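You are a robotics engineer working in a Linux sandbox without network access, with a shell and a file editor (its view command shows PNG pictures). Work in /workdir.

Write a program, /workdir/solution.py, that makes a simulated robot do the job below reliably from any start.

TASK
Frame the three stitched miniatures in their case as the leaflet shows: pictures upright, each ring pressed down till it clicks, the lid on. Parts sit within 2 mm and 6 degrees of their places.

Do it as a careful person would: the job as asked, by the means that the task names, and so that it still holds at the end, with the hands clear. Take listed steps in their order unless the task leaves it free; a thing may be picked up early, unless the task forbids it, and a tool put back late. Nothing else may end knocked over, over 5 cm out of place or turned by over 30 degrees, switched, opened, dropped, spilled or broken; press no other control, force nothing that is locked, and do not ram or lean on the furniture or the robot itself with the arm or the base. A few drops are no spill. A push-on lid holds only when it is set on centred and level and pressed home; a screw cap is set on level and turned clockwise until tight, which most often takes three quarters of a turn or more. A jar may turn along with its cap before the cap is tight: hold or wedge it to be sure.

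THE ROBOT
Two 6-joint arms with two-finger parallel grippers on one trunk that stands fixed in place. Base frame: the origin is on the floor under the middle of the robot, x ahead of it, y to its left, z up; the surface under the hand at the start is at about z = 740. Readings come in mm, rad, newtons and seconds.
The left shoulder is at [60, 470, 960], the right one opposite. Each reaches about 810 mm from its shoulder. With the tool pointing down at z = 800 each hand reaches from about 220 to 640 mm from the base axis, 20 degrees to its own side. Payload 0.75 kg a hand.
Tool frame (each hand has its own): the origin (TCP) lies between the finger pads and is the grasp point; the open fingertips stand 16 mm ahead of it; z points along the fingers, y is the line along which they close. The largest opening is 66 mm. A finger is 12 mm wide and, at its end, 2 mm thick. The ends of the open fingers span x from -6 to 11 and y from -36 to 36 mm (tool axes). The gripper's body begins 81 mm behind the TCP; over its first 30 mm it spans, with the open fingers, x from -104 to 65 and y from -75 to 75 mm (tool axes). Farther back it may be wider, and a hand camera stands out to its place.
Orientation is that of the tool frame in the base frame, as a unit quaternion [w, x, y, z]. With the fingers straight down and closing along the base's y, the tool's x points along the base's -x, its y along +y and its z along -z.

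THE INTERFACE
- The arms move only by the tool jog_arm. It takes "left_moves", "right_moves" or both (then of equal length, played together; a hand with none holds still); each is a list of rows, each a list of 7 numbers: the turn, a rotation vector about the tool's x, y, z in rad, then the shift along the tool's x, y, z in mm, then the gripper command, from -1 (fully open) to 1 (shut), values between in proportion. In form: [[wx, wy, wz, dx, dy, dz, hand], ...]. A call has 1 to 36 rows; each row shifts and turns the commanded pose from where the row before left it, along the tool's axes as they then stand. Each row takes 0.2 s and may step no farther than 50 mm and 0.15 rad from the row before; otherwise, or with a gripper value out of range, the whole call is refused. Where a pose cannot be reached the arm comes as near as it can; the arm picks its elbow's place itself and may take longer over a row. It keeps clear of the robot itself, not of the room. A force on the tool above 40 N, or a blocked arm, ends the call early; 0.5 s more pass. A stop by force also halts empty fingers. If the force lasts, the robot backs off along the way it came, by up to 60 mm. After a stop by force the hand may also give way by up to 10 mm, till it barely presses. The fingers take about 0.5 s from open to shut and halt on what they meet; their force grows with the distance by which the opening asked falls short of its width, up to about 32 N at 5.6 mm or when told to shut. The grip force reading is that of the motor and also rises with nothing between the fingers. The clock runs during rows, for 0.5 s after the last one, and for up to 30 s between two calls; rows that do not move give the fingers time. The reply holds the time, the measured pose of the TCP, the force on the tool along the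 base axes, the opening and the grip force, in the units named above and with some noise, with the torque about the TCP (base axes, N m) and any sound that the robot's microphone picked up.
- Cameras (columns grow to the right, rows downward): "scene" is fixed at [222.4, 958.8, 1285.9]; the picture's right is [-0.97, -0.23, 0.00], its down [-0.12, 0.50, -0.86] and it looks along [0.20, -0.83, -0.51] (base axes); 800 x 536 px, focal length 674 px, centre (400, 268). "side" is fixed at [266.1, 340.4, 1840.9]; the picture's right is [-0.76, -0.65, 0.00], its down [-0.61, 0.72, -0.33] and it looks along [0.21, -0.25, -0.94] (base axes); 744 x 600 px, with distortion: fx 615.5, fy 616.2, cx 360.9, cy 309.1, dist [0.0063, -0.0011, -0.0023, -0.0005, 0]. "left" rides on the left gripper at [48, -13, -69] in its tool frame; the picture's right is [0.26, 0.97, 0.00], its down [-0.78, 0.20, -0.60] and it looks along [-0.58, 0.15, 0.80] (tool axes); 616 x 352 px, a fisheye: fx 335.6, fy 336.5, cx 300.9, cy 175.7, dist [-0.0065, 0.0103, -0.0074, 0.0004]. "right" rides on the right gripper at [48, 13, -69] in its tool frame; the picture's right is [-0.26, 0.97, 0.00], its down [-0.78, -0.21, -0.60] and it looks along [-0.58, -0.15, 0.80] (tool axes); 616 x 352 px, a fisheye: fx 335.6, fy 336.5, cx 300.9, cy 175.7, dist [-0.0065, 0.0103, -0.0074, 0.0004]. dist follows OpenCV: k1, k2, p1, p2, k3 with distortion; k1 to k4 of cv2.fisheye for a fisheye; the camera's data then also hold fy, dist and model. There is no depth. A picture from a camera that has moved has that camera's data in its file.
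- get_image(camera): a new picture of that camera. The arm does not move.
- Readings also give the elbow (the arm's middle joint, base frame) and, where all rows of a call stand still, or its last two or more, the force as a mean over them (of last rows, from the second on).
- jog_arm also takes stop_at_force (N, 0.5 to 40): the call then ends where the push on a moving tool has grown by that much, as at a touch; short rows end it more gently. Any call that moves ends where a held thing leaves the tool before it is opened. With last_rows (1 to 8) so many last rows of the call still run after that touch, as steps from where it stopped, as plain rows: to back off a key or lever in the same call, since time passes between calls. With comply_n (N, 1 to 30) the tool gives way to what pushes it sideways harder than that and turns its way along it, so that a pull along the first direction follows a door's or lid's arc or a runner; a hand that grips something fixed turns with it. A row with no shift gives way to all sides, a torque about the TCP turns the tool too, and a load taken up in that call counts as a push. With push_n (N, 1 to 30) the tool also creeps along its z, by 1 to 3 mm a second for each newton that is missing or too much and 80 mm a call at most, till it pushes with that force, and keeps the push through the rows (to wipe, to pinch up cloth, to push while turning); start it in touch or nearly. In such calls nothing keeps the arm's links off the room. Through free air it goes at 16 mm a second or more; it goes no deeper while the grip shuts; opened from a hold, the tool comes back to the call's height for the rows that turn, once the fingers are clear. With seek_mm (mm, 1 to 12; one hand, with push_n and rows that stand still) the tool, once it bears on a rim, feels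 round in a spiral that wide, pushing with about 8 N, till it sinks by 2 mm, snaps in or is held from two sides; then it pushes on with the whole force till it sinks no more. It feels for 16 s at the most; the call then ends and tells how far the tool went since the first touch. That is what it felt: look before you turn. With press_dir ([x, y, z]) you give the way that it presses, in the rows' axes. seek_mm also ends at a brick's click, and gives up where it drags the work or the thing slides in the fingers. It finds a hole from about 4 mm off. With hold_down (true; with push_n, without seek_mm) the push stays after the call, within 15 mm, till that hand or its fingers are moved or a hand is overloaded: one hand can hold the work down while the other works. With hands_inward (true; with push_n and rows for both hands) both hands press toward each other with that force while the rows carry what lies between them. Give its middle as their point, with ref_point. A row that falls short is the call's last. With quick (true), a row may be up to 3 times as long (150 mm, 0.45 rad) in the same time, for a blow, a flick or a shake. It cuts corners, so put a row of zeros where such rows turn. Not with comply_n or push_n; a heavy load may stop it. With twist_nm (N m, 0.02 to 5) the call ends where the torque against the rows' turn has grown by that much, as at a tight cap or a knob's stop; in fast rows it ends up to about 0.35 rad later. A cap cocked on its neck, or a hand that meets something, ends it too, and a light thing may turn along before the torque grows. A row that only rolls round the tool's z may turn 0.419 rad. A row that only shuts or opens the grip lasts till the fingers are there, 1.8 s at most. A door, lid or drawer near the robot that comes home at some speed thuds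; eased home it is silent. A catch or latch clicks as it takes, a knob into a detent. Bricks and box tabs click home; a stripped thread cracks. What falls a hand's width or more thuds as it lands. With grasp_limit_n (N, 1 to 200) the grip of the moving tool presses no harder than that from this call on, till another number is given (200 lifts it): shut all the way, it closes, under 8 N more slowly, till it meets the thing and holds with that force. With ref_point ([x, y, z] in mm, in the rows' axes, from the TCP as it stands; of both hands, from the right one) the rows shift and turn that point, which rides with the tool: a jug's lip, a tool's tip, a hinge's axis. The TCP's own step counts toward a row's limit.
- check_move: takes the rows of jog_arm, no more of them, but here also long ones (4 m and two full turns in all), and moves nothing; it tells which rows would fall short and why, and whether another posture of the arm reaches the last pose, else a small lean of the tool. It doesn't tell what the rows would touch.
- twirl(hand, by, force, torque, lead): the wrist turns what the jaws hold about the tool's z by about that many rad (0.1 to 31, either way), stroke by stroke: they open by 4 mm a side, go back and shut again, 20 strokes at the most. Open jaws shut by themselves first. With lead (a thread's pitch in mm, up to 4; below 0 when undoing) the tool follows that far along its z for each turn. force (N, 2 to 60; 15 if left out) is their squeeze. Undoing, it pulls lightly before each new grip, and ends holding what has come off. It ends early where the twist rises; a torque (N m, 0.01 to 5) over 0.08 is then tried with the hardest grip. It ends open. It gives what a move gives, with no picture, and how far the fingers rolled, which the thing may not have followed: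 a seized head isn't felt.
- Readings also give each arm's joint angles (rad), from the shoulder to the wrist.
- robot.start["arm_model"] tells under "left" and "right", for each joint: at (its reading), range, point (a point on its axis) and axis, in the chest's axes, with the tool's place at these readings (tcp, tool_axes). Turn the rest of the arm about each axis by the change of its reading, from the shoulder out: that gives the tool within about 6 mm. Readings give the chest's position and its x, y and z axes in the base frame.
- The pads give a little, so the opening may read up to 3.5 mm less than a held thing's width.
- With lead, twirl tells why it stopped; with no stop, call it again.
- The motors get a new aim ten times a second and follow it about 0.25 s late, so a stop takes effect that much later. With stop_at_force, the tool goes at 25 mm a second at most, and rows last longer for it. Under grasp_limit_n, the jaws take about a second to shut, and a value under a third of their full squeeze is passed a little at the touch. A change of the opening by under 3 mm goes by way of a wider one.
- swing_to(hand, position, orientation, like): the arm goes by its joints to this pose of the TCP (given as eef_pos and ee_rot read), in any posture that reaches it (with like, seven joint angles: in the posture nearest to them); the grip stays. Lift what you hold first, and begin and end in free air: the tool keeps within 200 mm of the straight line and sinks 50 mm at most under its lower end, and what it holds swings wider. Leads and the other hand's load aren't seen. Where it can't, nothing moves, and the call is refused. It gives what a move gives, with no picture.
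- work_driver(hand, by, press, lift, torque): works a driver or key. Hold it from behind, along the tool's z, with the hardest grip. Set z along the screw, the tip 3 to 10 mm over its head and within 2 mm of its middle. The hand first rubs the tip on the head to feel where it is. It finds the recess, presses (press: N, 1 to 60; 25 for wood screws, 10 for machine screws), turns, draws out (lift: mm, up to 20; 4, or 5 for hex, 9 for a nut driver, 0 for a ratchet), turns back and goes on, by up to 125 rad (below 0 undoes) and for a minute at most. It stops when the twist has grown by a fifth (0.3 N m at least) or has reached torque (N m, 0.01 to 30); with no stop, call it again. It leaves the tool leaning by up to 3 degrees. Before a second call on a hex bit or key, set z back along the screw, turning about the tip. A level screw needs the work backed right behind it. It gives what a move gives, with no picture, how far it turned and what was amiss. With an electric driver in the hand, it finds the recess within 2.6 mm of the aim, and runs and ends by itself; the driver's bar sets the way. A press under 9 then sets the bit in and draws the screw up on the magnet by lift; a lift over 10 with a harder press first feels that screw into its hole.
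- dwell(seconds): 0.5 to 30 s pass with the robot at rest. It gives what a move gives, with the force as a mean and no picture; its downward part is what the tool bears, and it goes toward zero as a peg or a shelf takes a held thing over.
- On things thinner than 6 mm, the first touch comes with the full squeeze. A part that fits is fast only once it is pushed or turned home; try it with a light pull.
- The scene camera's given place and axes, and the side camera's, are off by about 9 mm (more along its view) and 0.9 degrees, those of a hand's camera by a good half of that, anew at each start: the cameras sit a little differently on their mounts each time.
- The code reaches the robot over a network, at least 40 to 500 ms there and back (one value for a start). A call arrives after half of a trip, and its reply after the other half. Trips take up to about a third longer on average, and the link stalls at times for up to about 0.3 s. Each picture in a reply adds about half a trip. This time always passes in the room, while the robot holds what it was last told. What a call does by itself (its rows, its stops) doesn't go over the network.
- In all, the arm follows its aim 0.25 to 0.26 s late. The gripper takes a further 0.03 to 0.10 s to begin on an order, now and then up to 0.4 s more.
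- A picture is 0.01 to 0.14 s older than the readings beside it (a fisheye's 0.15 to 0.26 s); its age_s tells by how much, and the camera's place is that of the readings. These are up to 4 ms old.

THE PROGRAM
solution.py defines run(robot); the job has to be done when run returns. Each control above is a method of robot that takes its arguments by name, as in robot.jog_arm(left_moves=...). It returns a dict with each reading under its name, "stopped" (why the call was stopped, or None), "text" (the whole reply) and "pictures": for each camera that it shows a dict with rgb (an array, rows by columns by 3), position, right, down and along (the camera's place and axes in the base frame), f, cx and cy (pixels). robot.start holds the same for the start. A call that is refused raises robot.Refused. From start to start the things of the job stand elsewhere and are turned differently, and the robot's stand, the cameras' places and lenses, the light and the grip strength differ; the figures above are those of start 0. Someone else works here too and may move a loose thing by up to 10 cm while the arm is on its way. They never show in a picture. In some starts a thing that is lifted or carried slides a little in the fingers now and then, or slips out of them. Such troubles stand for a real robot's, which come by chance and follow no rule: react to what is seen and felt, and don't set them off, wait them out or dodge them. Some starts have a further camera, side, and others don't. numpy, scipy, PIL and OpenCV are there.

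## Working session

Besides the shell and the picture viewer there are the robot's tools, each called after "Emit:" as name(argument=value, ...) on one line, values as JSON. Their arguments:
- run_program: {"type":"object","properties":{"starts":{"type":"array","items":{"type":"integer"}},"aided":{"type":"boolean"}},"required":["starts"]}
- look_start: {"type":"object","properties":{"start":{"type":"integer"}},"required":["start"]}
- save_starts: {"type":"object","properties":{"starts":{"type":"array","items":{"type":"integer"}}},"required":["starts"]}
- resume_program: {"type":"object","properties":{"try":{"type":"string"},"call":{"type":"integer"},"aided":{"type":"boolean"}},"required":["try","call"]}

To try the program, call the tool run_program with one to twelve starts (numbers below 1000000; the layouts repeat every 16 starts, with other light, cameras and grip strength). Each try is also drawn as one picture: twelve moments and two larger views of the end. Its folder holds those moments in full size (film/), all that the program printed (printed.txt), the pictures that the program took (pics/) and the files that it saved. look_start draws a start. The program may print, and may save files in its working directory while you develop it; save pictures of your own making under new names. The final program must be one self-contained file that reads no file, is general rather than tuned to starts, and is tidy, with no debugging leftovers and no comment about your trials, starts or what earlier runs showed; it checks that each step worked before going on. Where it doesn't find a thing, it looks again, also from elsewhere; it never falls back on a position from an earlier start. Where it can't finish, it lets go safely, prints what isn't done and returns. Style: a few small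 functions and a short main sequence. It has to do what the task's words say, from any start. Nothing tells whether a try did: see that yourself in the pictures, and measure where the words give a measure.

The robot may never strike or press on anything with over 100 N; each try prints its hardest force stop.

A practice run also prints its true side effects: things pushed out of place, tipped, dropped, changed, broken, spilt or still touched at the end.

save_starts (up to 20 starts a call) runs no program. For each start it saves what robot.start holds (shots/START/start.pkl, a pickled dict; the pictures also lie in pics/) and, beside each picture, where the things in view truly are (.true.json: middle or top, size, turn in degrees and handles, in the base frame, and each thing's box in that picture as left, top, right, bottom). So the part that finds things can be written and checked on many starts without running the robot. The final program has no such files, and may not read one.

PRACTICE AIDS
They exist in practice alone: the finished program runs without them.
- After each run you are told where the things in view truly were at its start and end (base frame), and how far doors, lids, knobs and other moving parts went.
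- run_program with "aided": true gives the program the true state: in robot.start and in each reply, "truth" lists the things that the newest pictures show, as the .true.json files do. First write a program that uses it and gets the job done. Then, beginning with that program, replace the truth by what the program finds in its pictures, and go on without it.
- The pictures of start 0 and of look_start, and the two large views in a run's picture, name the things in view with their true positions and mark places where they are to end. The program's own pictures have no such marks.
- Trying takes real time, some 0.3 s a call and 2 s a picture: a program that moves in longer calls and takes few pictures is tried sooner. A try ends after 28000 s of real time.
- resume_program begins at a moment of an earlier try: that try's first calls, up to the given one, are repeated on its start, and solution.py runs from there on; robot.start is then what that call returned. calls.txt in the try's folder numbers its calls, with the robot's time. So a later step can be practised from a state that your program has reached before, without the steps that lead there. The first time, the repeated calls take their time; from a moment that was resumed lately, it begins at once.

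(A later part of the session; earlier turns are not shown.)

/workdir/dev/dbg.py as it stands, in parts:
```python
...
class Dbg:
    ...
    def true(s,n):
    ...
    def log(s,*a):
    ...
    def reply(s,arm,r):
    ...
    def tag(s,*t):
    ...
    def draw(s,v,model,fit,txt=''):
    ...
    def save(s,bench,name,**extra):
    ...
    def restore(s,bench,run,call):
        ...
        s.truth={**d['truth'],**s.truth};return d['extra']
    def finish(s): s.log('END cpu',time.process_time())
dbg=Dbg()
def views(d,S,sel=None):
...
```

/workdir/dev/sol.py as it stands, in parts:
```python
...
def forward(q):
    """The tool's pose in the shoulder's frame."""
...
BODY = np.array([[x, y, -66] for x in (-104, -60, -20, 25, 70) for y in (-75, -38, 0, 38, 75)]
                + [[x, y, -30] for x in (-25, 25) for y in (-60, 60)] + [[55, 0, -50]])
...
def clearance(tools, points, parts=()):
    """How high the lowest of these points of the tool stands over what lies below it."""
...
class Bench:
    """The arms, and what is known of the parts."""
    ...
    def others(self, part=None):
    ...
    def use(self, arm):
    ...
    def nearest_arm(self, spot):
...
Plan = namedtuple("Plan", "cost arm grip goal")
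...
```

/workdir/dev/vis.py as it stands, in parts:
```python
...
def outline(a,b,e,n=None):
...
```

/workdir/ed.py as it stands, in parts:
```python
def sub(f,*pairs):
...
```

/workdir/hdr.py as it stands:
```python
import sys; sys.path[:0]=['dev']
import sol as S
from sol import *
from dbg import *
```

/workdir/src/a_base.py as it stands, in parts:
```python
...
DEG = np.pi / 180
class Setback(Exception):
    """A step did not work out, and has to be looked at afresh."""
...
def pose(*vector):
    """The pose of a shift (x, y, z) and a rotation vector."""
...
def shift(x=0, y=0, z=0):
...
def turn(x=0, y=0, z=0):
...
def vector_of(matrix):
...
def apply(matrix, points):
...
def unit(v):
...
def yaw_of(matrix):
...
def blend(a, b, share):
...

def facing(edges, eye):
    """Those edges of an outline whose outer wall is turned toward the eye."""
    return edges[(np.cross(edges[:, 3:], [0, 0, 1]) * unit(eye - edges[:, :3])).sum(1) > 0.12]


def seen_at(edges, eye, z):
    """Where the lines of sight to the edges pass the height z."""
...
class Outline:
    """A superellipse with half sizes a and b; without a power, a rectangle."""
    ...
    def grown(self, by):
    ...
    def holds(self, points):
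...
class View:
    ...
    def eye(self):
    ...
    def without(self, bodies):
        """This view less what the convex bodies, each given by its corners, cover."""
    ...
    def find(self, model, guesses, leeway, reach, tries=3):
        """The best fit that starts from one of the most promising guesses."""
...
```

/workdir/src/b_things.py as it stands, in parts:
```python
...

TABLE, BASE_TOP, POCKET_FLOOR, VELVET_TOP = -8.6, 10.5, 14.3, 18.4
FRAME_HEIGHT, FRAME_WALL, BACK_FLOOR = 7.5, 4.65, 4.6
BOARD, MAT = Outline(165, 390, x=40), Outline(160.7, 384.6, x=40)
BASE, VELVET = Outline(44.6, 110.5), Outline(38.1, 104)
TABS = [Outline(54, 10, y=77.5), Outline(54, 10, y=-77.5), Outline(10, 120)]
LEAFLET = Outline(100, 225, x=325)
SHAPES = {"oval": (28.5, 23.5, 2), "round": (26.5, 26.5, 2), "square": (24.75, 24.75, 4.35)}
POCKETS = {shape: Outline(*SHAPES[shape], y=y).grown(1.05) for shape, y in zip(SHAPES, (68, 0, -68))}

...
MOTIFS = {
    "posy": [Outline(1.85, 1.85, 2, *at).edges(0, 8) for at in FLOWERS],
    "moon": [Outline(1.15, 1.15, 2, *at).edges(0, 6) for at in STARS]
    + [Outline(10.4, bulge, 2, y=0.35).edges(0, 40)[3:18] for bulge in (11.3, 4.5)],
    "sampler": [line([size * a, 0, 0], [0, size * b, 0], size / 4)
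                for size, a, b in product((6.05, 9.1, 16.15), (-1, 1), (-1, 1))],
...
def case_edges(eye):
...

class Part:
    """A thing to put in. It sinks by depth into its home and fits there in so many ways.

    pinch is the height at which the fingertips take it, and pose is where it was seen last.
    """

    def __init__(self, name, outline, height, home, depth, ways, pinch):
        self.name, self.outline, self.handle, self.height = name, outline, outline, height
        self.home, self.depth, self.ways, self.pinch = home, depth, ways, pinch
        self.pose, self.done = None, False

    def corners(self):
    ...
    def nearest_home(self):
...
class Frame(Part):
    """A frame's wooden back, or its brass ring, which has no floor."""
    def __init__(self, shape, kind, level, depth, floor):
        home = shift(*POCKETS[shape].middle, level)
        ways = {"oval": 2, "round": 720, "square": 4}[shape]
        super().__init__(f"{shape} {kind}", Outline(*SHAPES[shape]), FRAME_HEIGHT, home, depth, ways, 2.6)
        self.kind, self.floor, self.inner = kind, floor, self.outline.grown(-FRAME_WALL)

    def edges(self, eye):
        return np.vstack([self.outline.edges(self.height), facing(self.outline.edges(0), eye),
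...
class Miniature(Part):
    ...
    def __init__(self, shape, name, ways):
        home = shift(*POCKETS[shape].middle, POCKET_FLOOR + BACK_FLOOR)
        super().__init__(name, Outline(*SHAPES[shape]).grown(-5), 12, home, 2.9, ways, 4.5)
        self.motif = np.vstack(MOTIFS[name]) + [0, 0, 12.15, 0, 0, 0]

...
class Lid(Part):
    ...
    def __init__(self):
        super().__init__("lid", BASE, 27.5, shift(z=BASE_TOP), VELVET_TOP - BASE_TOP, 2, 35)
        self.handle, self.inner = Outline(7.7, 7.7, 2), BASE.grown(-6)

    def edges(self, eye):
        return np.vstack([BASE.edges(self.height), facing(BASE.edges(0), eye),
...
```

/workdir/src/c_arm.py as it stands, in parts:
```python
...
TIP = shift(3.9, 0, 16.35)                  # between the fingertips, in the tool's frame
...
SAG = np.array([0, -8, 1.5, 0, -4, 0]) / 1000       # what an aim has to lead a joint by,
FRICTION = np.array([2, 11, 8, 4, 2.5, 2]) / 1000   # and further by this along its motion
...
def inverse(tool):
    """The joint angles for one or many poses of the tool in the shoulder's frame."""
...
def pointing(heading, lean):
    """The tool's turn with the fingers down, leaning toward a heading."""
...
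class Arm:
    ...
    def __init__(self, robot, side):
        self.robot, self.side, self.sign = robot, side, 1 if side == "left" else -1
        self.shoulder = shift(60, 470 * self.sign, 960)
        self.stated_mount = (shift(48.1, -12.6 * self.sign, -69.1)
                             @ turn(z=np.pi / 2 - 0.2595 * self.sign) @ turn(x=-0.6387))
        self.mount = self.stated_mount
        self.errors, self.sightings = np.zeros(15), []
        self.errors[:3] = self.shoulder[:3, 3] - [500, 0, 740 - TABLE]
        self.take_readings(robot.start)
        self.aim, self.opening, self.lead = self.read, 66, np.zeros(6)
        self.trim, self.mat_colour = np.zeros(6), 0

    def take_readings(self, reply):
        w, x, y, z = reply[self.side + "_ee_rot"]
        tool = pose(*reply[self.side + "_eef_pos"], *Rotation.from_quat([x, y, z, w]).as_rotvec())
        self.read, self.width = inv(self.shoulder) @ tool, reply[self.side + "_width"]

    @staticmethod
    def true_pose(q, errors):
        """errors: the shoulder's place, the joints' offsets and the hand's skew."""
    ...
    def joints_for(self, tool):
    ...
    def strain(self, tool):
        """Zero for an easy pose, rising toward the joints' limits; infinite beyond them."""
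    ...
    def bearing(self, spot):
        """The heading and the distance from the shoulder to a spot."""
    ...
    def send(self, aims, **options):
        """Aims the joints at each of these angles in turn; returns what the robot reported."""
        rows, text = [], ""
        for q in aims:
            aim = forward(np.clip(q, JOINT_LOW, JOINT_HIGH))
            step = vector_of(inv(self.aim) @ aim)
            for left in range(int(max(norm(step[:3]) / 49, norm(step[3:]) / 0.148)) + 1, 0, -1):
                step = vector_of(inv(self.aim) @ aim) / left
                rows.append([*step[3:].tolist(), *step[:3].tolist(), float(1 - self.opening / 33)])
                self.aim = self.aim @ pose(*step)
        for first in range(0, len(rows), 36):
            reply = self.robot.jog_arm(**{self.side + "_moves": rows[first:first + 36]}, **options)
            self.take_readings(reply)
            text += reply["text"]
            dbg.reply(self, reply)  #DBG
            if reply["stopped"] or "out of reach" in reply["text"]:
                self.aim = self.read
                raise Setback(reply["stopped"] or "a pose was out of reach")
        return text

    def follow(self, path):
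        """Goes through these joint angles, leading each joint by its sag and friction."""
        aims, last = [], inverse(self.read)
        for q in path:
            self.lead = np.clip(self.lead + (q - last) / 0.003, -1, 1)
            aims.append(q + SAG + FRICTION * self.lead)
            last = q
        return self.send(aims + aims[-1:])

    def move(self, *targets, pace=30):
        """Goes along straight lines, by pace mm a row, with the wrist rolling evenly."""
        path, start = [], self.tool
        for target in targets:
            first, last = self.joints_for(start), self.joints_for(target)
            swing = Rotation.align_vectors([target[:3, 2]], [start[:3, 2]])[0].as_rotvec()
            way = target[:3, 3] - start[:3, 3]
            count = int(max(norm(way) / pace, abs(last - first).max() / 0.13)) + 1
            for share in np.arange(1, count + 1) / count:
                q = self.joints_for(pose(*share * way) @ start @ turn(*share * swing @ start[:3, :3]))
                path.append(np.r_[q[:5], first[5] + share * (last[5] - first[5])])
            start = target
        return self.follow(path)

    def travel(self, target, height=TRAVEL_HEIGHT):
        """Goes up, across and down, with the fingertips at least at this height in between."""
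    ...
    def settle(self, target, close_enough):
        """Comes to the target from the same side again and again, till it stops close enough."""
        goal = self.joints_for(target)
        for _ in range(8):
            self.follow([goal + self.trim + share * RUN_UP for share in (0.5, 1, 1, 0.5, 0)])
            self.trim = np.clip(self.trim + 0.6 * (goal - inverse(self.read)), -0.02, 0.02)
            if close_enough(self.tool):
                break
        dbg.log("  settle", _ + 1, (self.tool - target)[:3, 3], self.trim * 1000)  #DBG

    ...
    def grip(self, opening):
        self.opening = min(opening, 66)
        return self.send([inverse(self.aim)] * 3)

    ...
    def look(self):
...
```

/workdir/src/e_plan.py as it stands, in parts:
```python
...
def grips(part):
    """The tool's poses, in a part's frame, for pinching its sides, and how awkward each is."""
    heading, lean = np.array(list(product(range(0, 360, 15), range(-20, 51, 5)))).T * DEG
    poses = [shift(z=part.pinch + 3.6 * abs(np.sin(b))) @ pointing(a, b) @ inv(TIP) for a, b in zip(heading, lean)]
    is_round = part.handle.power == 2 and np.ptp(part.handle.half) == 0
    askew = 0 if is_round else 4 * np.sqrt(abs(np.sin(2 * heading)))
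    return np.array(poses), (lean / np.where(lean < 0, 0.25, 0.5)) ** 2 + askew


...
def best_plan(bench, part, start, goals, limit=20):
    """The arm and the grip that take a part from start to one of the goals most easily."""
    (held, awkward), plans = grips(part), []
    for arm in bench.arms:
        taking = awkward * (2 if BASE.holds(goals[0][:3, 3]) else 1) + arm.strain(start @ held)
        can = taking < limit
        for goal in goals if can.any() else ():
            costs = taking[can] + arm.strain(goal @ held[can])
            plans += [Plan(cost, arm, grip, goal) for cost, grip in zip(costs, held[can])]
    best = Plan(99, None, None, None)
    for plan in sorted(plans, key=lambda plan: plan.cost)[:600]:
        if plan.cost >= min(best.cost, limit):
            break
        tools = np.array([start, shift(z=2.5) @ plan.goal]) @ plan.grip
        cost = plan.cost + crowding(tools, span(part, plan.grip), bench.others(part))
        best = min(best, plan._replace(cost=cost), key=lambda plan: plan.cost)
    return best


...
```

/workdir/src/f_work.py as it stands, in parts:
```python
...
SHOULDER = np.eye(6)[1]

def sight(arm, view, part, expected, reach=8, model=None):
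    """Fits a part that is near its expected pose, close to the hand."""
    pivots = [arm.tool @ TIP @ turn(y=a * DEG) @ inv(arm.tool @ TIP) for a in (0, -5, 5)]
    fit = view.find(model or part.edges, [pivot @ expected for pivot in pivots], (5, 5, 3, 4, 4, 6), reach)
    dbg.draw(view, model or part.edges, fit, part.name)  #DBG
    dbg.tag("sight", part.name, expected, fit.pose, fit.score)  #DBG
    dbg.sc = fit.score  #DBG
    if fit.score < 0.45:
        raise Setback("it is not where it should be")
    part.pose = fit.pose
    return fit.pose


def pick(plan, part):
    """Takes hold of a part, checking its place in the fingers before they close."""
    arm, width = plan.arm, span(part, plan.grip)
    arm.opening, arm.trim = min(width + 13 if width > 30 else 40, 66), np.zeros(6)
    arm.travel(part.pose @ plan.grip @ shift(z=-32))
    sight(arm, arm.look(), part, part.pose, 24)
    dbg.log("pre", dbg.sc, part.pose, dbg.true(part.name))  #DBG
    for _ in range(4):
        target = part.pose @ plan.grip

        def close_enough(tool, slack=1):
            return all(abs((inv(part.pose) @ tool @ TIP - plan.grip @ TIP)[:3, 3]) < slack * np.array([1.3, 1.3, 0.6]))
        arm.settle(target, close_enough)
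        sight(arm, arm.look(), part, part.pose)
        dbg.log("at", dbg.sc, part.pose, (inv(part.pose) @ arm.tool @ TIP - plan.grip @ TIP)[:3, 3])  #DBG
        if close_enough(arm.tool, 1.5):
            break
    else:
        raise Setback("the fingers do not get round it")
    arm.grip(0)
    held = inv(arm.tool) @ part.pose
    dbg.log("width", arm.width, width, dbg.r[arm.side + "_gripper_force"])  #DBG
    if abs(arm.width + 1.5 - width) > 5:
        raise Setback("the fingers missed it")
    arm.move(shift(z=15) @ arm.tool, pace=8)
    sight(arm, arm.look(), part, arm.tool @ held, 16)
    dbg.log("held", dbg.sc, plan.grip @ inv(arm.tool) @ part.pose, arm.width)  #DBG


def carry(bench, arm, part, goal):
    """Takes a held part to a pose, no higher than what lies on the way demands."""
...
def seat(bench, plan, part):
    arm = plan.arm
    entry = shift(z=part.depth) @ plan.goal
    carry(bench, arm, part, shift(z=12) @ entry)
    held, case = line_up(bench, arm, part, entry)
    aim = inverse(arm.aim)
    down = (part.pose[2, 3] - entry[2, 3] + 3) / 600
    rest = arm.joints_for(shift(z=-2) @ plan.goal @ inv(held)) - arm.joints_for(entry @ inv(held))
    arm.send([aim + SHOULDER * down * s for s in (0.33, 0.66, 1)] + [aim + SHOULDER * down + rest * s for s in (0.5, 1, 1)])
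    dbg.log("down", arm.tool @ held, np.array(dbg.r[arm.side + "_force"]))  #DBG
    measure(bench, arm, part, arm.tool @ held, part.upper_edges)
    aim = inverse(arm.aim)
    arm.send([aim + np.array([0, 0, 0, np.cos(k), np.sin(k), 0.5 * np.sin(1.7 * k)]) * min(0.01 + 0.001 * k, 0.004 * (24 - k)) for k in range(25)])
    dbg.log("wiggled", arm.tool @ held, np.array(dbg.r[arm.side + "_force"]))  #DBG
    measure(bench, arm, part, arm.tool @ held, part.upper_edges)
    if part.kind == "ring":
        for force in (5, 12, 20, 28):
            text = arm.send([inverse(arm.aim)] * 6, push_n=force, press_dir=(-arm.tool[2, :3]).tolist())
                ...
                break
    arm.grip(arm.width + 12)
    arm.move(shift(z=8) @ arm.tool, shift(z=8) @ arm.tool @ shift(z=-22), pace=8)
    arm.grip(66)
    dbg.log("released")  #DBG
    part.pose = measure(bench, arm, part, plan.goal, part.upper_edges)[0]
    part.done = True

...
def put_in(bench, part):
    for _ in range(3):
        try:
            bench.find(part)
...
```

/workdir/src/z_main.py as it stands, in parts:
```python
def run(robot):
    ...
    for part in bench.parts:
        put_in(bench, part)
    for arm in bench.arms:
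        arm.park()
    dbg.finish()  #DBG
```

View /workdir/v/a.jpg

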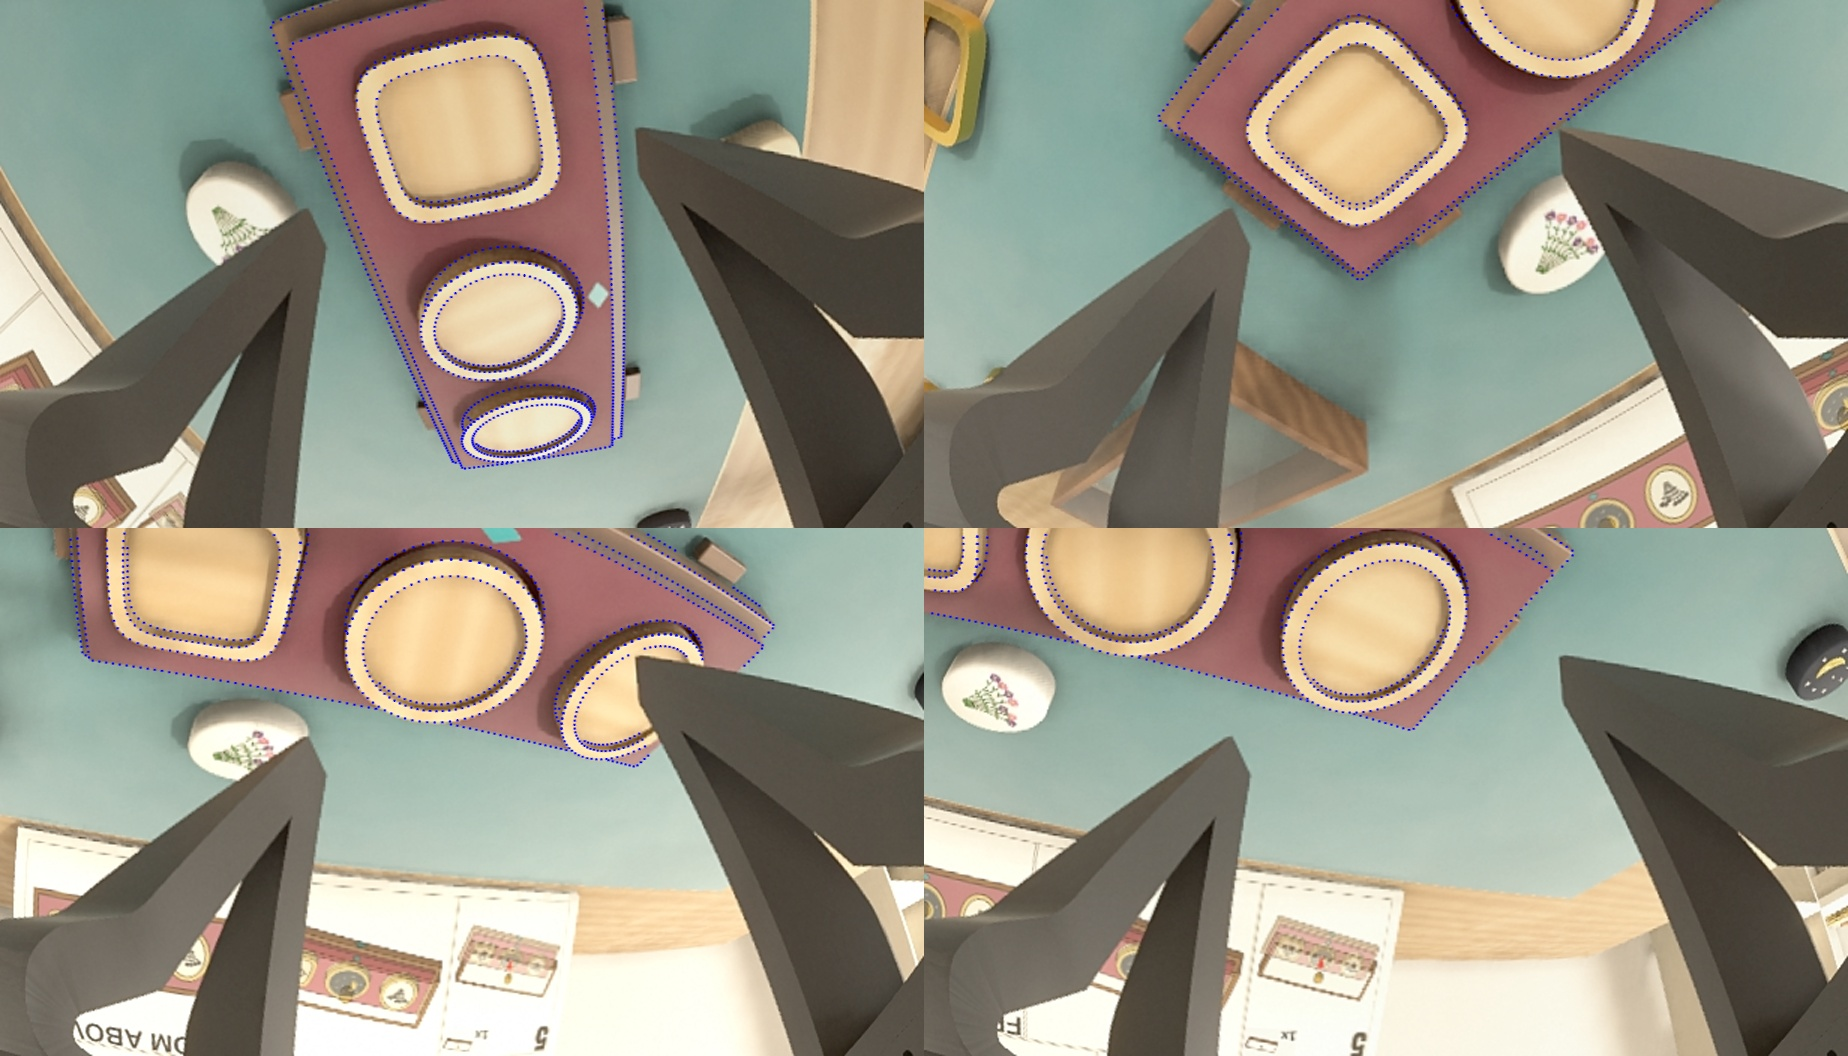

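```bash
cd /workdir; for r in 003_start0 004_start0 005_start5 007_start0; do echo "=== $r"; sed -n '/^def run/,$p' runs/$r/solution.py | cut -c1-220 | head -32; done
```

```text
=== 003_start0
def run(robot):
    b=Bot(robot)
    def look(h,R,t,d,tag,px=(0,-0.2),g=-1,up=60):
        T=view(h,R,t,d,px); print(tag,T[:3,3],round(reach(h,T)),ik(h,T))
        if reach(h,T)>602: print('far'); return
        if up:
            z=max(b.cmd[h][2,3],T[2,3],850)
            A=b.cmd[h].copy();A[2,3]=z;B=T.copy();B[2,3]=z
            b.go(h,A,g);b.go(h,B)
        b.go(h,T,g,hold=2); b.pic(h,tag)
    L='left';R='right'
    home=dict(b.cmd)
    look(L,ori(-15,30),[772,217,795],150,'step5')
    look(L,ori(-25,40),[770,85,800],150,'final')
    b.go(L,frame(ori(0,0),[450,400,900]))
    look(R,ori(28,42),[768,-60,800],140,'above')
    b.go(R,frame(ori(0,0),[500,-200,900]))
    look(R,ori(90,10),[574,-335,765],150,'lidside')
    look(R,ori(-90,5),[574,-245,765],150,'lidside')
    look(R,ori(0,20),[464,-300,765],150,'lidend')
    look(R,ori(20,25),[666,-182,757],130,'ring')
    b.go(R,frame(ori(0,0),[400,-200,900]))
    for y in(-60,30,120):
        look(R,ori(y+20,0),[392,59-0,757],150,'sqring')
    b.go(R,frame(ori(0,0),[400,-200,900]))
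    for n,p in[('sampler',[465,406,762]),('posy',[518,520,753]),('moon',[665,320,762]),('sqback',[586,344,757]),('ovback',[384,430,757]),('sqring',[392,59,757])]:
        look(L,ori(-15,10),p,125,n)
        look(L,ori(-15,40),p,140,n,px=(0,-0.3),up=0)
    look(L,ori(-60,40),[500,180,765],140,'case',px=(0,-0.3))
    look(L,ori(0,40),[465,130,765],140,'case',px=(0,-0.3))
    # fingers of the right hand
    b.go(L,frame(ori(-90,54),[350,200,900]))
=== 004_start0
def run(robot):
    t0=time.time(); print('begin',time.strftime('%X'))
    b=Bot(robot); tr={t['name']:t for t in robot.start['truth']}
    rng=np.random.default_rng(1)
    case=np.array(tr['miniature case']['centre'])
    park={h:frame(ori(0,0),[350,-350*SG[h],950]) for h in SG}
    for h in SG: b.go(h,park[h])
    for h in SG:
        for g in(-1,-0.5,0,0.5): b.go(h,park[h],g,hold=3);b.pic(h,'finger')
        n=0
        while n<22:
            t=case+[0,rng.uniform(-60,60),10]
            if n>=14: t=case+[rng.choice([-125,205]),-SG[h]*rng.uniform(300,390),0]
            d=t-sh(h);az=np.degrees(np.arctan2(d[1],d[0]))
            R=ori(az+rng.uniform(-30,30),rng.uniform(-15,30))@Rz(rng.uniform(-1.5,1.5))
            T=view(h,R,t,rng.uniform(170,330) if n<14 else rng.uniform(280,380),(0,-0.2))
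            if not ok(h,T) or T[2,3]<840 or T[0,3]>650: continue
            r=b.go(h,T,-1,hold=3);b.pic(h,'cal');n+=1
            if note(r): print(note(r))
        T=frame(ori(40*SG[h],20),[500,-90*SG[h],850]);b.go(h,T,hold=2);q=ik(h,T)
        if h=='left':
          for pat in([1,1,1,1,1,1],[1,1,-1,1,-1,1]):
            for d in [30,0,-4,-8,-12,-16,-20,-24,-20,-16,-12,-8,-4,0,4,8,12,12,12,12]:
                qq=q+np.array(pat)*d/1000;r=b.path(h,[fk(h,qq)])
                print(d,(joints(r,h)-q)*1000,(ik(h,pose(r,h))-q)*1000,tau(r,h))
        b.go(h,park[h])
    b.save(); print('end',time.strftime('%X'))
=== 005_start5
def run(robot):
    sys.stdout=open('out.txt','w')
    b=Bot(robot); tr={t['name']:t for t in robot.start['truth']}
    rng=np.random.default_rng(int(tr['case lid']['centre'][0]))
    park={h:frame(ori(0,0),[350,-350*SG[h],950]) for h in SG}
    for h in SG: b.go(h,park[h])
    mid=np.array([0,-9,2,0,-3,0])/1000;half=np.array([2.5,14,7,5,6,5])/1000
    for h in SG:
      for trial in range(6):
        T=frame(ori(SG[h]*rng.choice([0,45,80]),rng.uniform(5,20)),[500,-rng.uniform(110,180)*SG[h],850]);q=ik(h,T)
        U=T.copy();U[2,3]+=30;b.go(h,U);b.go(h,T,step=10)
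        def show(tag): print(h[0],tag,pose(b.r,h)[:3,3]-T[:3,3],((ik(h,pose(b.r,h))-q)*1000).round(1),((ik(h,b.cmd[h])-q)*1000).round(1))
        show('--')
        if trial%2:
            off=mid.copy()
            for k in range(5):
                b.path(h,[fk(h,q+off+(-1)**i*half*a) for i,a in enumerate(np.linspace(3,1,10))]+[fk(h,q+off)]*2);show('dither')
                off+=(q-ik(h,pose(b.r,h)))*(1 if k==0 else 0.6)
        else:
            off=np.zeros(6)
            for k in range(7):
                e=q-(ik(h,pose(b.r,h))+joints(b.r,h))/2
                off=np.where(e>0.0012,np.maximum(off+0.8*e,mid+0.6*half),np.where(e<-0.0012,np.minimum(off+0.8*e,mid-0.6*half),off))
                b.path(h,[fk(h,q+off)]*2);show('fb')
      b.go(h,park[h])
    for h in SG:
        b.go(h,park[h],-0.4,hold=3);b.pic(h,'finger');b.go(h,park[h],-1,hold=3);b.pic(h,'finger')
        for n,t in tr.items():
            if 'board' in n or 'leaflet' in n or (t['centre'][1]>0)!=(h=='left'): continue
            d=np.array(t['centre'])-sh(h);az=np.degrees(np.arctan2(d[1],d[0]));k=0
            for _ in range(300):
                T=view(h,ori(az+rng.uniform(-30,30),rng.uniform(-5,35))@Rz(rng.uniform(-.8,.8)),t['centre'],rng.uniform(130,170)+(70 if 'case' in n else 0),(0,-0.25))
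=== 007_start0
def run(robot):
    b=Bot(robot); tr={t['name']:t for t in robot.start['truth']};out=[]
    rng=np.random.default_rng(int(tr['case lid']['centre'][0]))
    park={h:frame(ori(0,0),[350,-350*SG[h],950]) for h in SG}
    for h in SG: b.go(h,park[h])
    D=np.array([12,-45,-40,25,-25,25])/1000
    for h in SG:
      for n,amp in((1,0.8),(2,1),(4,1),(8,1),(3,1.7),(6,1.7)):
        T=frame(ori(SG[h]*rng.choice([0,45,80]),rng.uniform(5,20)),[500,-rng.uniform(110,180)*SG[h],850]);q=ik(h,T)
        b.go(h,T);off=np.zeros(6)
        for k in range(5):
            b.path(h,[fk(h,q+off+D*amp*a) for a in [.33,.66,1,1,*np.linspace(1,0,n+1)[1:],0]])
            out.append(np.r_[n,amp,k,pose(b.r,h)[:3,3]-T[:3,3],(joints(b.r,h)-q)*1000,off*1000,(ik(h,pose(b.r,h))-q)*1000])
            if k<3: off+=(q-ik(h,pose(b.r,h)))*(1 if k==0 else 0.7)
      b.go(h,park[h])
    h='left';c=tr['miniature case']['centre']
    for dy in(-130,0):
        h='right' if c[1]+dy<0 else 'left'
        T=view(h,ori(SG[h]*15,25),[c[0]+265,c[1]+dy,800],190,(0,-0.2));print(T[:3,3],ok(h,T))
        b.go(h,T,hold=3);b.pic(h);b.go(h,park[h])
    np.save('out.npy',out);b.save()
```

```bash
cd /workdir; cp -r src src_v1; cat > t.py <<'E'
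from ed import sub
sub('a_base.py','def blend(a, b, share):…inv(a) @ b))\n\n\n','',
'def facing(edges, eye):','def moved(at, edges):\n    return np.c_[apply(at, edges[:, :3]), edges[:, 3:] @ at[:3, :3].T]\n\n\ndef facing(edges, eye):')
sub('b_things.py','-8.6, 10.5, 14.3, 18.4','-9, 10.9, 15, 19','7.5, 4.65, 4.6','7.85, 4.72, 5',
'Outline(44.6, 110.5), Outline(38.1, 104)','Outline(44.5, 110.5), Outline(38, 103.85)',
'(28.5, 23.5, 2), "round": (26.5, 26.5, 2), "square": (24.75, 24.75, 4.35)','(29, 24, 2), "round": (27, 27, 2), "square": (25, 25, 4.4)',
'.grown(1.05) for shape, y in zip(SHAPES, (68, 0, -68))','.grown(0.65) for shape, y in zip(SHAPES, (67.8, 0, -67.8))',
'        self.pose, self.done = None, False\n','        self.pose, self.base, self.done = None, None, False\n',
'    def corners(self):…for z in (0, self.height)]))\n','''    def bodies(self):
        """Convex bodies, by their corners, that cover what it hides."""
        rim = self.outline.edges(0)[:, :3]
        for piece in np.array_split(np.arange(len(rim)), 24):
            points = rim[np.r_[piece[0] - 1, piece]]
            points = np.vstack([points, points * [*self.window / self.outline.half, 1]])
            yield apply(self.pose, np.vstack([points, points + [0, 0, self.height]]))
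''',
'self.pose, self.base, self.done = None, None, False','self.pose, self.base, self.done, self.window = None, None, False, 0',
'    def nearest_home(self):…* step)\n','''    def offset(self):
        """The small move that takes its home to where it lies."""
        step = 2 * np.pi / self.ways
        return self.pose @ inv(self.home @ turn(z=round(yaw_of(self.pose) / step) * step))
''',
'self.outline.grown(-FRAME_WALL)\n','self.outline.grown(-FRAME_WALL)\n        self.window = 0 if floor else self.inner.half\n',
'.grown(-5), 12, home, 2.9, ways, 4.5)','.grown(-5), 12.25, home, 3, ways, 5.5)',
'np.vstack(MOTIFS[name]) + [0, 0, 12.15, 0, 0, 0]','np.vstack(MOTIFS[name]) * ([1.013 if ways == 4 else 1.023] * 3 + [1] * 3) + [0, 0, 12.4, 0, 0, 0]',
'ways, 2.6)','ways, 3)',
'BASE.grown(-6)\n','BASE.grown(-6)\n        self.window = self.inner.half\n',
'    return [*[Frame(shape, "back"…Lid()]\n','''    backs = [Frame(shape, "back", POCKET_FLOOR, VELVET_TOP - POCKET_FLOOR, BACK_FLOOR) for shape in SHAPES]
    miniatures = [Miniature("oval", "posy", 1), Miniature("round", "moon", 1), Miniature("square", "sampler", 4)]
    rings = [Frame(shape, "ring", POCKET_FLOOR + FRAME_HEIGHT, 9, 0) for shape in SHAPES]
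    for back, miniature, ring in zip(backs, miniatures, rings):
        miniature.base, ring.base = back, miniature
    return [*backs, *miniatures, *rings, Lid()]
''',
'class Part:','''def filled_case_edges(parts, eye):
    """The edges of the case that the parts in it leave in sight, and the rims of the rings."""
    edges = case_edges(eye)
    for part in parts:
        for z in (VELVET_TOP, part.pose[2, 3] + part.height):
            edges = edges[~part.outline.grown(2).holds(apply(inv(part.pose), seen_at(edges, eye, z)))]
    rings = [part for part in parts if part.kind == "ring"]
    return np.vstack([edges] + [moved(ring.pose, ring.outline.edges(ring.height)) for ring in rings])


class Part:''')
sub('c_arm.py','    def follow(self, path):…return self.send(aims + aims[-1:])\n','''    def follow(self, path, start=None):
        """Goes through these joint angles, leading each joint by its sag and friction."""
        aims, self.course = [], inverse(self.read) if start is None else start
        for q in path:
            self.lead = np.clip(self.lead + (q - self.course) / 0.003, -1, 1)
            aims.append(q + SAG + FRICTION * self.lead)
            self.course = q
        return self.send(aims + aims[-1:])

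    def nudge(self, held, ways):
        """Takes what it holds through small moves (x, y, z, yaw), sparing the sticky elbow."""
        q, free = inverse(self.read), np.eye(6)[[0, 1, 3, 4, 5]] / 1000
        start, ends = self.tool @ held, [self.true_pose(q + step, self.errors) @ held for step in free]
        slopes = np.array([[*(end - start)[:3, 3], *vector_of(end @ inv(start))[3:] * [25, 25, 50]] for end in ends])
        steps = np.linalg.solve(slopes @ slopes.T + 0.01 ** 2 * np.eye(5), slopes[:, [0, 1, 2, 5]]).T @ free
        return self.follow(self.course + np.array(ways) * [1, 1, 1, 50] @ steps, self.course)
''',
'        self.trim, self.mat_colour = np.zeros(6), 0','        self.course, self.trim, self.mat_colour, self.snaps = inverse(self.read), np.zeros(6), 0, 0',
'reply[self.side + "_width"]\n','reply[self.side + "_width"]\n        self.force = norm(reply[self.side + "_force"])\n',
'; returns what the robot reported."""\n        rows, text = [], ""','."""\n        rows = []',
'            text += reply["text"]\n','            self.snaps += "snap" in reply["text"] or "click" in reply["text"]\n',
'        return text\n','',
'return self.send(aims','self.send(aims','return self.follow(self.course','self.follow(self.course','return self.follow(path)','self.follow(path)','return self.send([inv','self.send([inv')
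sub('e_plan.py','    askew = 0 if is_round else 4 * np.sqrt(abs(np.sin(2 * heading)))\n','    askew = 0.3 * (part.kind == "lid") * np.sin(heading) ** 2 if is_round else 4 * np.sqrt(abs(np.sin(2 * heading)))\n')
sub('f_work.py','def measure(bench…    part.done = True\n','''def sight_flat(view, part, case):
    """Corrects the pose of a part that lies flat in the case."""
    level = shift(*part.pose[:2, 3], part.home[2, 3]) @ turn(z=yaw_of(part.pose))
    fit = view.find(part.upper_edges, [case @ level], (1, 1, 0.05, 0.05, 0.05, 1), 4)
    dbg.draw(view, part.upper_edges, fit, part.name)  #DBG
    dbg.flat = (fit.score, fit.length, inv(case) @ fit.pose)  #DBG
    part.pose = inv(case) @ fit.pose if fit.score > 0.5 else level


def sight_case(bench, view, part):
    """The case's pose in a view, past a part that is in the way."""
    view = view.without(part.bodies())
    model = partial(filled_case_edges, [other for other in bench.others(part) if other.done])
    fit = view.find(model, [np.eye(4)], (2, 2, 1.5, 0.5, 0.5, 0.7), 12)
    dbg.draw(view, model, fit, "case")  #DBG
    dbg.tag("case", fit.pose, fit.score)  #DBG
    dbg.case, dbg.flat = (fit.score, fit.pose), ()  #DBG
    if fit.score < 0.35:
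        raise Setback("the case is not where it was")
    if part.base:
        sight_flat(view, part.base, fit.pose)
    return fit.pose


class Seating:
    """Brings a held part home, going by pictures that show both."""

    def __init__(self, bench, plan, part):
        self.bench, self.arm, self.part, self.home = bench, plan.arm, part, plan.goal
        self.held, self.goal = inv(plan.arm.tool) @ part.pose, plan.goal

    def measure(self, tag=""):
        arm, part, view = self.arm, self.part, self.arm.look()
        sunk = self.miss()[2] < part.depth
        self.held = inv(arm.tool) @ sight(arm, view, part, arm.tool @ self.held, 12, sunk)
        self.goal = sight_case(self.bench, view, part) @ (part.base.offset() if part.base else np.eye(4)) @ self.home
        dbg.log("  M", tag, dbg.sc, np.r_[self.miss()[:3], self.miss()[3:] / DEG], "F", np.array(dbg.r[arm.side + "_force"]), "case", *dbg.case, *dbg.flat, dbg.true(part.name))  #DBG

    def miss(self):
        """The part's shift and turn from its home."""
        at = self.arm.tool @ self.held
        return np.r_[(at - self.goal)[:3, 3], vector_of(at @ inv(self.goal))[3:]]

    def is_in(self):
        rim = apply(inv(self.goal) @ self.arm.tool @ self.held, self.part.outline.edges(0)[:, :3])
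        return rim[:, 2].max() < self.part.depth - 1

    def line_up(self):
        """Holds it just over its home, so that lowering the shoulder alone takes it in."""
        arm = self.arm
        for _ in range(4):
            entry = shift(z=self.part.depth) @ self.goal
            hover = arm.true_pose(arm.joints_for(entry @ inv(self.held)) - 0.006 * SHOULDER, arm.errors)
            fall = (hover @ self.held - entry)[:3, 3]

            def close_enough(slack=0.4):
                miss = self.miss()[:3] - [0, 0, self.part.depth]
                return norm(miss - fall * miss[2] / fall[2]) < slack and 1 < miss[2] < 7
            arm.settle(hover, close_enough)
            self.measure("hover")
            if close_enough(0.6):
                break
        return 0.006 * SHOULDER * (self.miss()[2] - self.part.depth + 1) / fall[2]

    def enter(self):
        """Lowers it lightly; where it catches on the rim, slides it toward the middle."""
        arm, down = self.arm, self.line_up()
        arm.follow(arm.course + np.outer([0.3, 0.6, 1], down), arm.course)
        arm.nudge(self.held, np.outer([0.5, 1], [0, 0, -2, 0]))
        self.measure("down")
        for _ in range(4):
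            if self.is_in():
                break
            x, y, _, _, _, yaw = -self.miss()
            way, shares = unit(np.array([x, y])), np.linspace(0, 1, 17)[1:]
            arm.nudge(self.held, np.outer(shares, [x + way[0], y + way[1], -0.7, yaw])
                      + np.outer(np.sin(4 * np.pi * shares), [-0.8 * way[1], 0.8 * way[0], 0, 0]))
            self.measure("slid")
        return self.is_in()

    def press(self):
        """Lowers it the rest of the way, and presses a ring or the lid home."""
        arm, firmly = self.arm, self.part.kind in ("ring", "lid")
        arm.nudge(self.held, np.outer(np.linspace(0.2, 1, 5), [0, 0, -self.miss()[2], 0]))
        dbg.log("  home", self.miss()[:3], np.array(dbg.r[arm.side + "_force"]))  #DBG
        for _ in range(10 * firmly):
            if arm.snaps or arm.force > 22:
                break
            arm.nudge(self.held, [[0.7, 0, -0.5, 0], [0, 0.7, -1, 0], [-0.7, 0, -1.5, 0], [0, -0.7, -2, 0], [0, 0, -2, 0]])
            dbg.log("  press", self.miss()[:3], np.array(dbg.r[arm.side + "_force"]))  #DBG
        self.measure("pressed")  #DBG


def let_go(arm):
    """Eases off, opens the fingers and draws them up."""
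    arm.lead = np.zeros(6)
    arm.follow([inverse(arm.read)])
    arm.grip(arm.width + 12)
    arm.move(shift(z=8) @ arm.tool, shift(z=8) @ arm.tool @ shift(z=-22), pace=8)
    arm.grip(66)


def seat(bench, plan, part):
    arm = plan.arm
    carry(bench, arm, part, shift(z=part.depth + 12) @ plan.goal)
    seating, arm.trim, arm.snaps = Seating(bench, plan, part), np.zeros(6), 0
    seating.measure("over")
    if any(seating.enter() for _ in range(4)):
        seating.press()
    part.pose = arm.tool @ seating.held
    let_go(arm)
    view = arm.look()
    sight(arm, view, part, part.pose, 12, True)
    case = sight_case(bench, view, part)
    part.pose = inv(case) @ part.pose
    miss = vector_of(inv(plan.goal) @ part.pose)
    dbg.log("RELEASED", part.name, dbg.sc, np.r_[miss[:3], miss[3:] / DEG], arm.snaps, dbg.true(part.name))  #DBG
    if norm(miss[:2]) > 2.2 or miss[2] > 1.2 or norm(miss[3:5]) > 2.2 * DEG or abs(miss[5]) > 4 * DEG:
        raise Setback("it does not lie right")
    sight_flat(view, part, case)
    part.done = True
''',
'reach=8, model=None)','reach=8, sunk=False)','    fit = view.find(model or part.edges,','    model = part.upper_edges if sunk else part.edges\n    fit = view.find(model,','view, model or part.edges, fit','view, model, fit',
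'def close_enough(tool, slack=1):','def close_enough(slack=1):','inv(part.pose) @ tool @ TIP','inv(part.pose) @ arm.tool @ TIP','close_enough(arm.tool, 1.5)','close_enough(1.5)',
'    arm.grip(arm.width + 12)\n    arm.move(shift(z=30) @ arm.tool, pace=10)\n    arm.opening = 66\n','    let_go(arm)\n',
'    for _ in range(3):\n        try:','    for _ in range(4):\n        try:\n            dbg.save(bench, part.name)  #DBG',
'            for arm in bench.arms:\n                arm.grip(66)','            for arm in bench.arms:\n                if (arm.tool @ TIP)[2, 3] < 65 or arm.opening == 0:\n                    let_go(arm)')
sub('c_arm.py','if close_enough(self.tool):','if close_enough():')
sub('z_main.py','        put_in(bench, part)\n','        put_in(bench, part)\n        dbg.hook(bench, part)  #DBG\n')
E
python3 t.py; sed -i 's/^    def finish(s)/    def hook(s,*a): pass\n    def finish(s)/' dev/dbg.py
cat > exp/geo.py <<'E'
def geo_views(bench, part):
    if not part.done and part.kind != "lid" and norm((part.pose - part.home)[:3, 3]) < 4:
        part.done = True
    if part.name not in ("sampler", "square ring", "lid"): return
    arm = bench.use(bench.nearest_arm(np.zeros(3)))
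    lid = part.kind == "lid"
    for y in (-68, 0, 68):
        for swing, lean, roll in ((0,0,-170),(0,0,-110),(0,0,-50),(0,10,0),(0,0,50),(0,0,110),(0,0,170))[::1 if y else -1]:
            spot = np.array([0, y, 28])
            for more in (0, 10, 20):
                tool = pointing(arm.bearing(spot)[0] + swing * DEG, (lean + more) * DEG) @ turn(z=roll * DEG)
                for d in range(105, 200, 5):
                    t = shift(*spot - apply(tool @ arm.mount, unit(np.array([0, -0.2, 1])) * d)) @ tool
                    if (t @ TIP)[2, 3] > 48 + 27 * lid + 33 * abs(t[2, 1]) and clearance(t, BODY) > 30 + 27 * lid: break
                if arm.strain(t) < 1: break
            else: continue
            arm.travel(t, 62 + 27 * lid)
            arm.look(); dbg.tag('geo', part.kind, {p.name: p.pose for p in bench.parts if p.done})
    arm.move(shift(z=20) @ arm.tool)
dbg.hook = geo_views
E
python3 build.py exp/geo.py
```

```text
undefined set() unused {'tilt_of'}
```

```bash
cd /workdir; sed -i 's/(2, 2, 1.5, 0.5, 0.5, 0.7), 12)/(2, 2, 1.5, 0.5, 0.5, 0.7), 16)/' src/f_work.py; python3 build.py exp/geo.py; cat > t.py <<'E'
from hdr import *
# smoke test of the seating code on stored views
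class R:
    start=pickle.load(open('shots/2/start.pkl','rb'))
    def jog_arm(s,**k): return {**s.start,'text':'','stopped':None}
b=Bench(R());dbg.restore(b,'010_start2',0);arm=b.arms[1];dbg.log=lambda *a:print(*map(fmt,a));dbg.calls=0
v=next(views('runs/010_start2',S,[117]));arm.look=lambda:v;arm.take_readings=lambda r:0;arm.read=forward(arm.joints_for(v.x['tool']))
for p in b.parts[:5]: p.pose=p.home;p.done=True
p=b.parts[5];p.pose=v.x['tags'][0][3];s=Seating(b,Plan(0,arm,None,p.home@turn(z=np.pi)),p);dbg.r=R.start
s.measure();print(s.enter());s.press();q=arm.course=inverse(arm.read);arm.nudge(s.held,[[1,0,0,0]]);print(1000*(arm.course-q));q=arm.course;arm.nudge(s.held,[[0,1,0,0]]);print(1000*(arm.course-q));q=arm.course;arm.nudge(s.held,[[0,0,-1,0]]);print(1000*(arm.course-q))
E
sed -i 's/^class Dbg:\n    f=None/X/; s/^    f=None$/    f=None;truth={}/' dev/dbg.py; python3 t.py | cut -c1-200 | uniq
```

```text
undefined set() unused {'tilt_of'}
  M  0.75 [-0.9 0.0 3.4 -0.1 0.8 -179.9] F [0.0 0.0 0.0] case 0.77 [1.7 0.8 -0.3 0.1 0.2 -0.2] 0.86 30.00 [0.6 -68.1 15.0 0.0 0.0 -0.0] 
  settle 8 [-1.9 -7.8 -2.8] [20.0 20.0 -20.0 -20.0 20.0 -20.0]
  M hover 0.75 [-0.9 0.0 3.4 -0.1 0.8 -179.9] F [0.0 0.0 0.0] case 0.77 [1.7 0.8 -0.3 0.1 0.2 -0.2] 0.86 30.00 [0.6 -68.1 15.0 0.0 0.0 -0.0] 
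  settle 8 [-1.9 -7.8 -2.8] [20.0 20.0 -20.0 -20.0 20.0 -20.0]
  M hover 0.75 [-0.9 0.0 3.4 -0.1 0.8 -179.9] F [0.0 0.0 0.0] case 0.77 [1.7 0.8 -0.3 0.1 0.2 -0.2] 0.86 30.00 [0.6 -68.1 15.0 0.0 0.0 -0.0] 
  settle 8 [-1.9 -7.8 -2.8] [20.0 20.0 -20.0 -20.0 20.0 -20.0]
  M hover 0.75 [-0.9 0.0 3.4 -0.1 0.8 -179.9] F [0.0 0.0 0.0] case 0.77 [1.7 0.8 -0.3 0.1 0.2 -0.2] 0.86 30.00 [0.6 -68.1 15.0 0.0 0.0 -0.0] 
  settle 8 [-1.9 -7.8 -2.8] [20.0 20.0 -20.0 -20.0 20.0 -20.0]
  M hover 0.75 [-0.9 0.0 3.4 -0.1 0.8 -179.9] F [0.0 0.0 0.0] case 0.77 [1.7 0.8 -0.3 0.1 0.2 -0.2] 0.86 30.00 [0.6 -68.1 15.0 0.0 0.0 -0.0] 
  M down 0.75 [-0.9 0.0 3.4 -0.1 0.8 -179.9] F [0.0 0.0 0.0] case 0.77 [1.7 0.8 -0.3 0.1 0.2 -0.2] 0.86 30.00 [0.6 -68.1 15.0 0.0 0.0 -0.0] 
  M slid 0.75 [-0.9 0.0 3.4 -0.1 0.8 -179.9] F [0.0 0.0 0.0] case 0.77 [1.7 0.8 -0.3 0.1 0.2 -0.2] 0.86 30.00 [0.6 -68.1 15.0 0.0 0.0 -0.0] 
False
  home [-0.9 0.0 3.4] [0.0 0.0 0.0]
  M pressed 0.75 [-0.9 -0.0 3.4 -0.2 0.8 -179.9] F [0.0 0.0 0.0] case 0.77 [1.7 0.8 -0.3 0.1 0.2 -0.2] 0.86 30.00 [0.6 -68.1 15.0 0.0 0.0 -0.0] 
[-0.93  0.03  0.   -0.13 -3.81 -0.86]
[ 1.51  0.02  0.    0.27 -2.38  1.32]
[ 0.    1.89  0.    0.   -1.6  -0.02]
```

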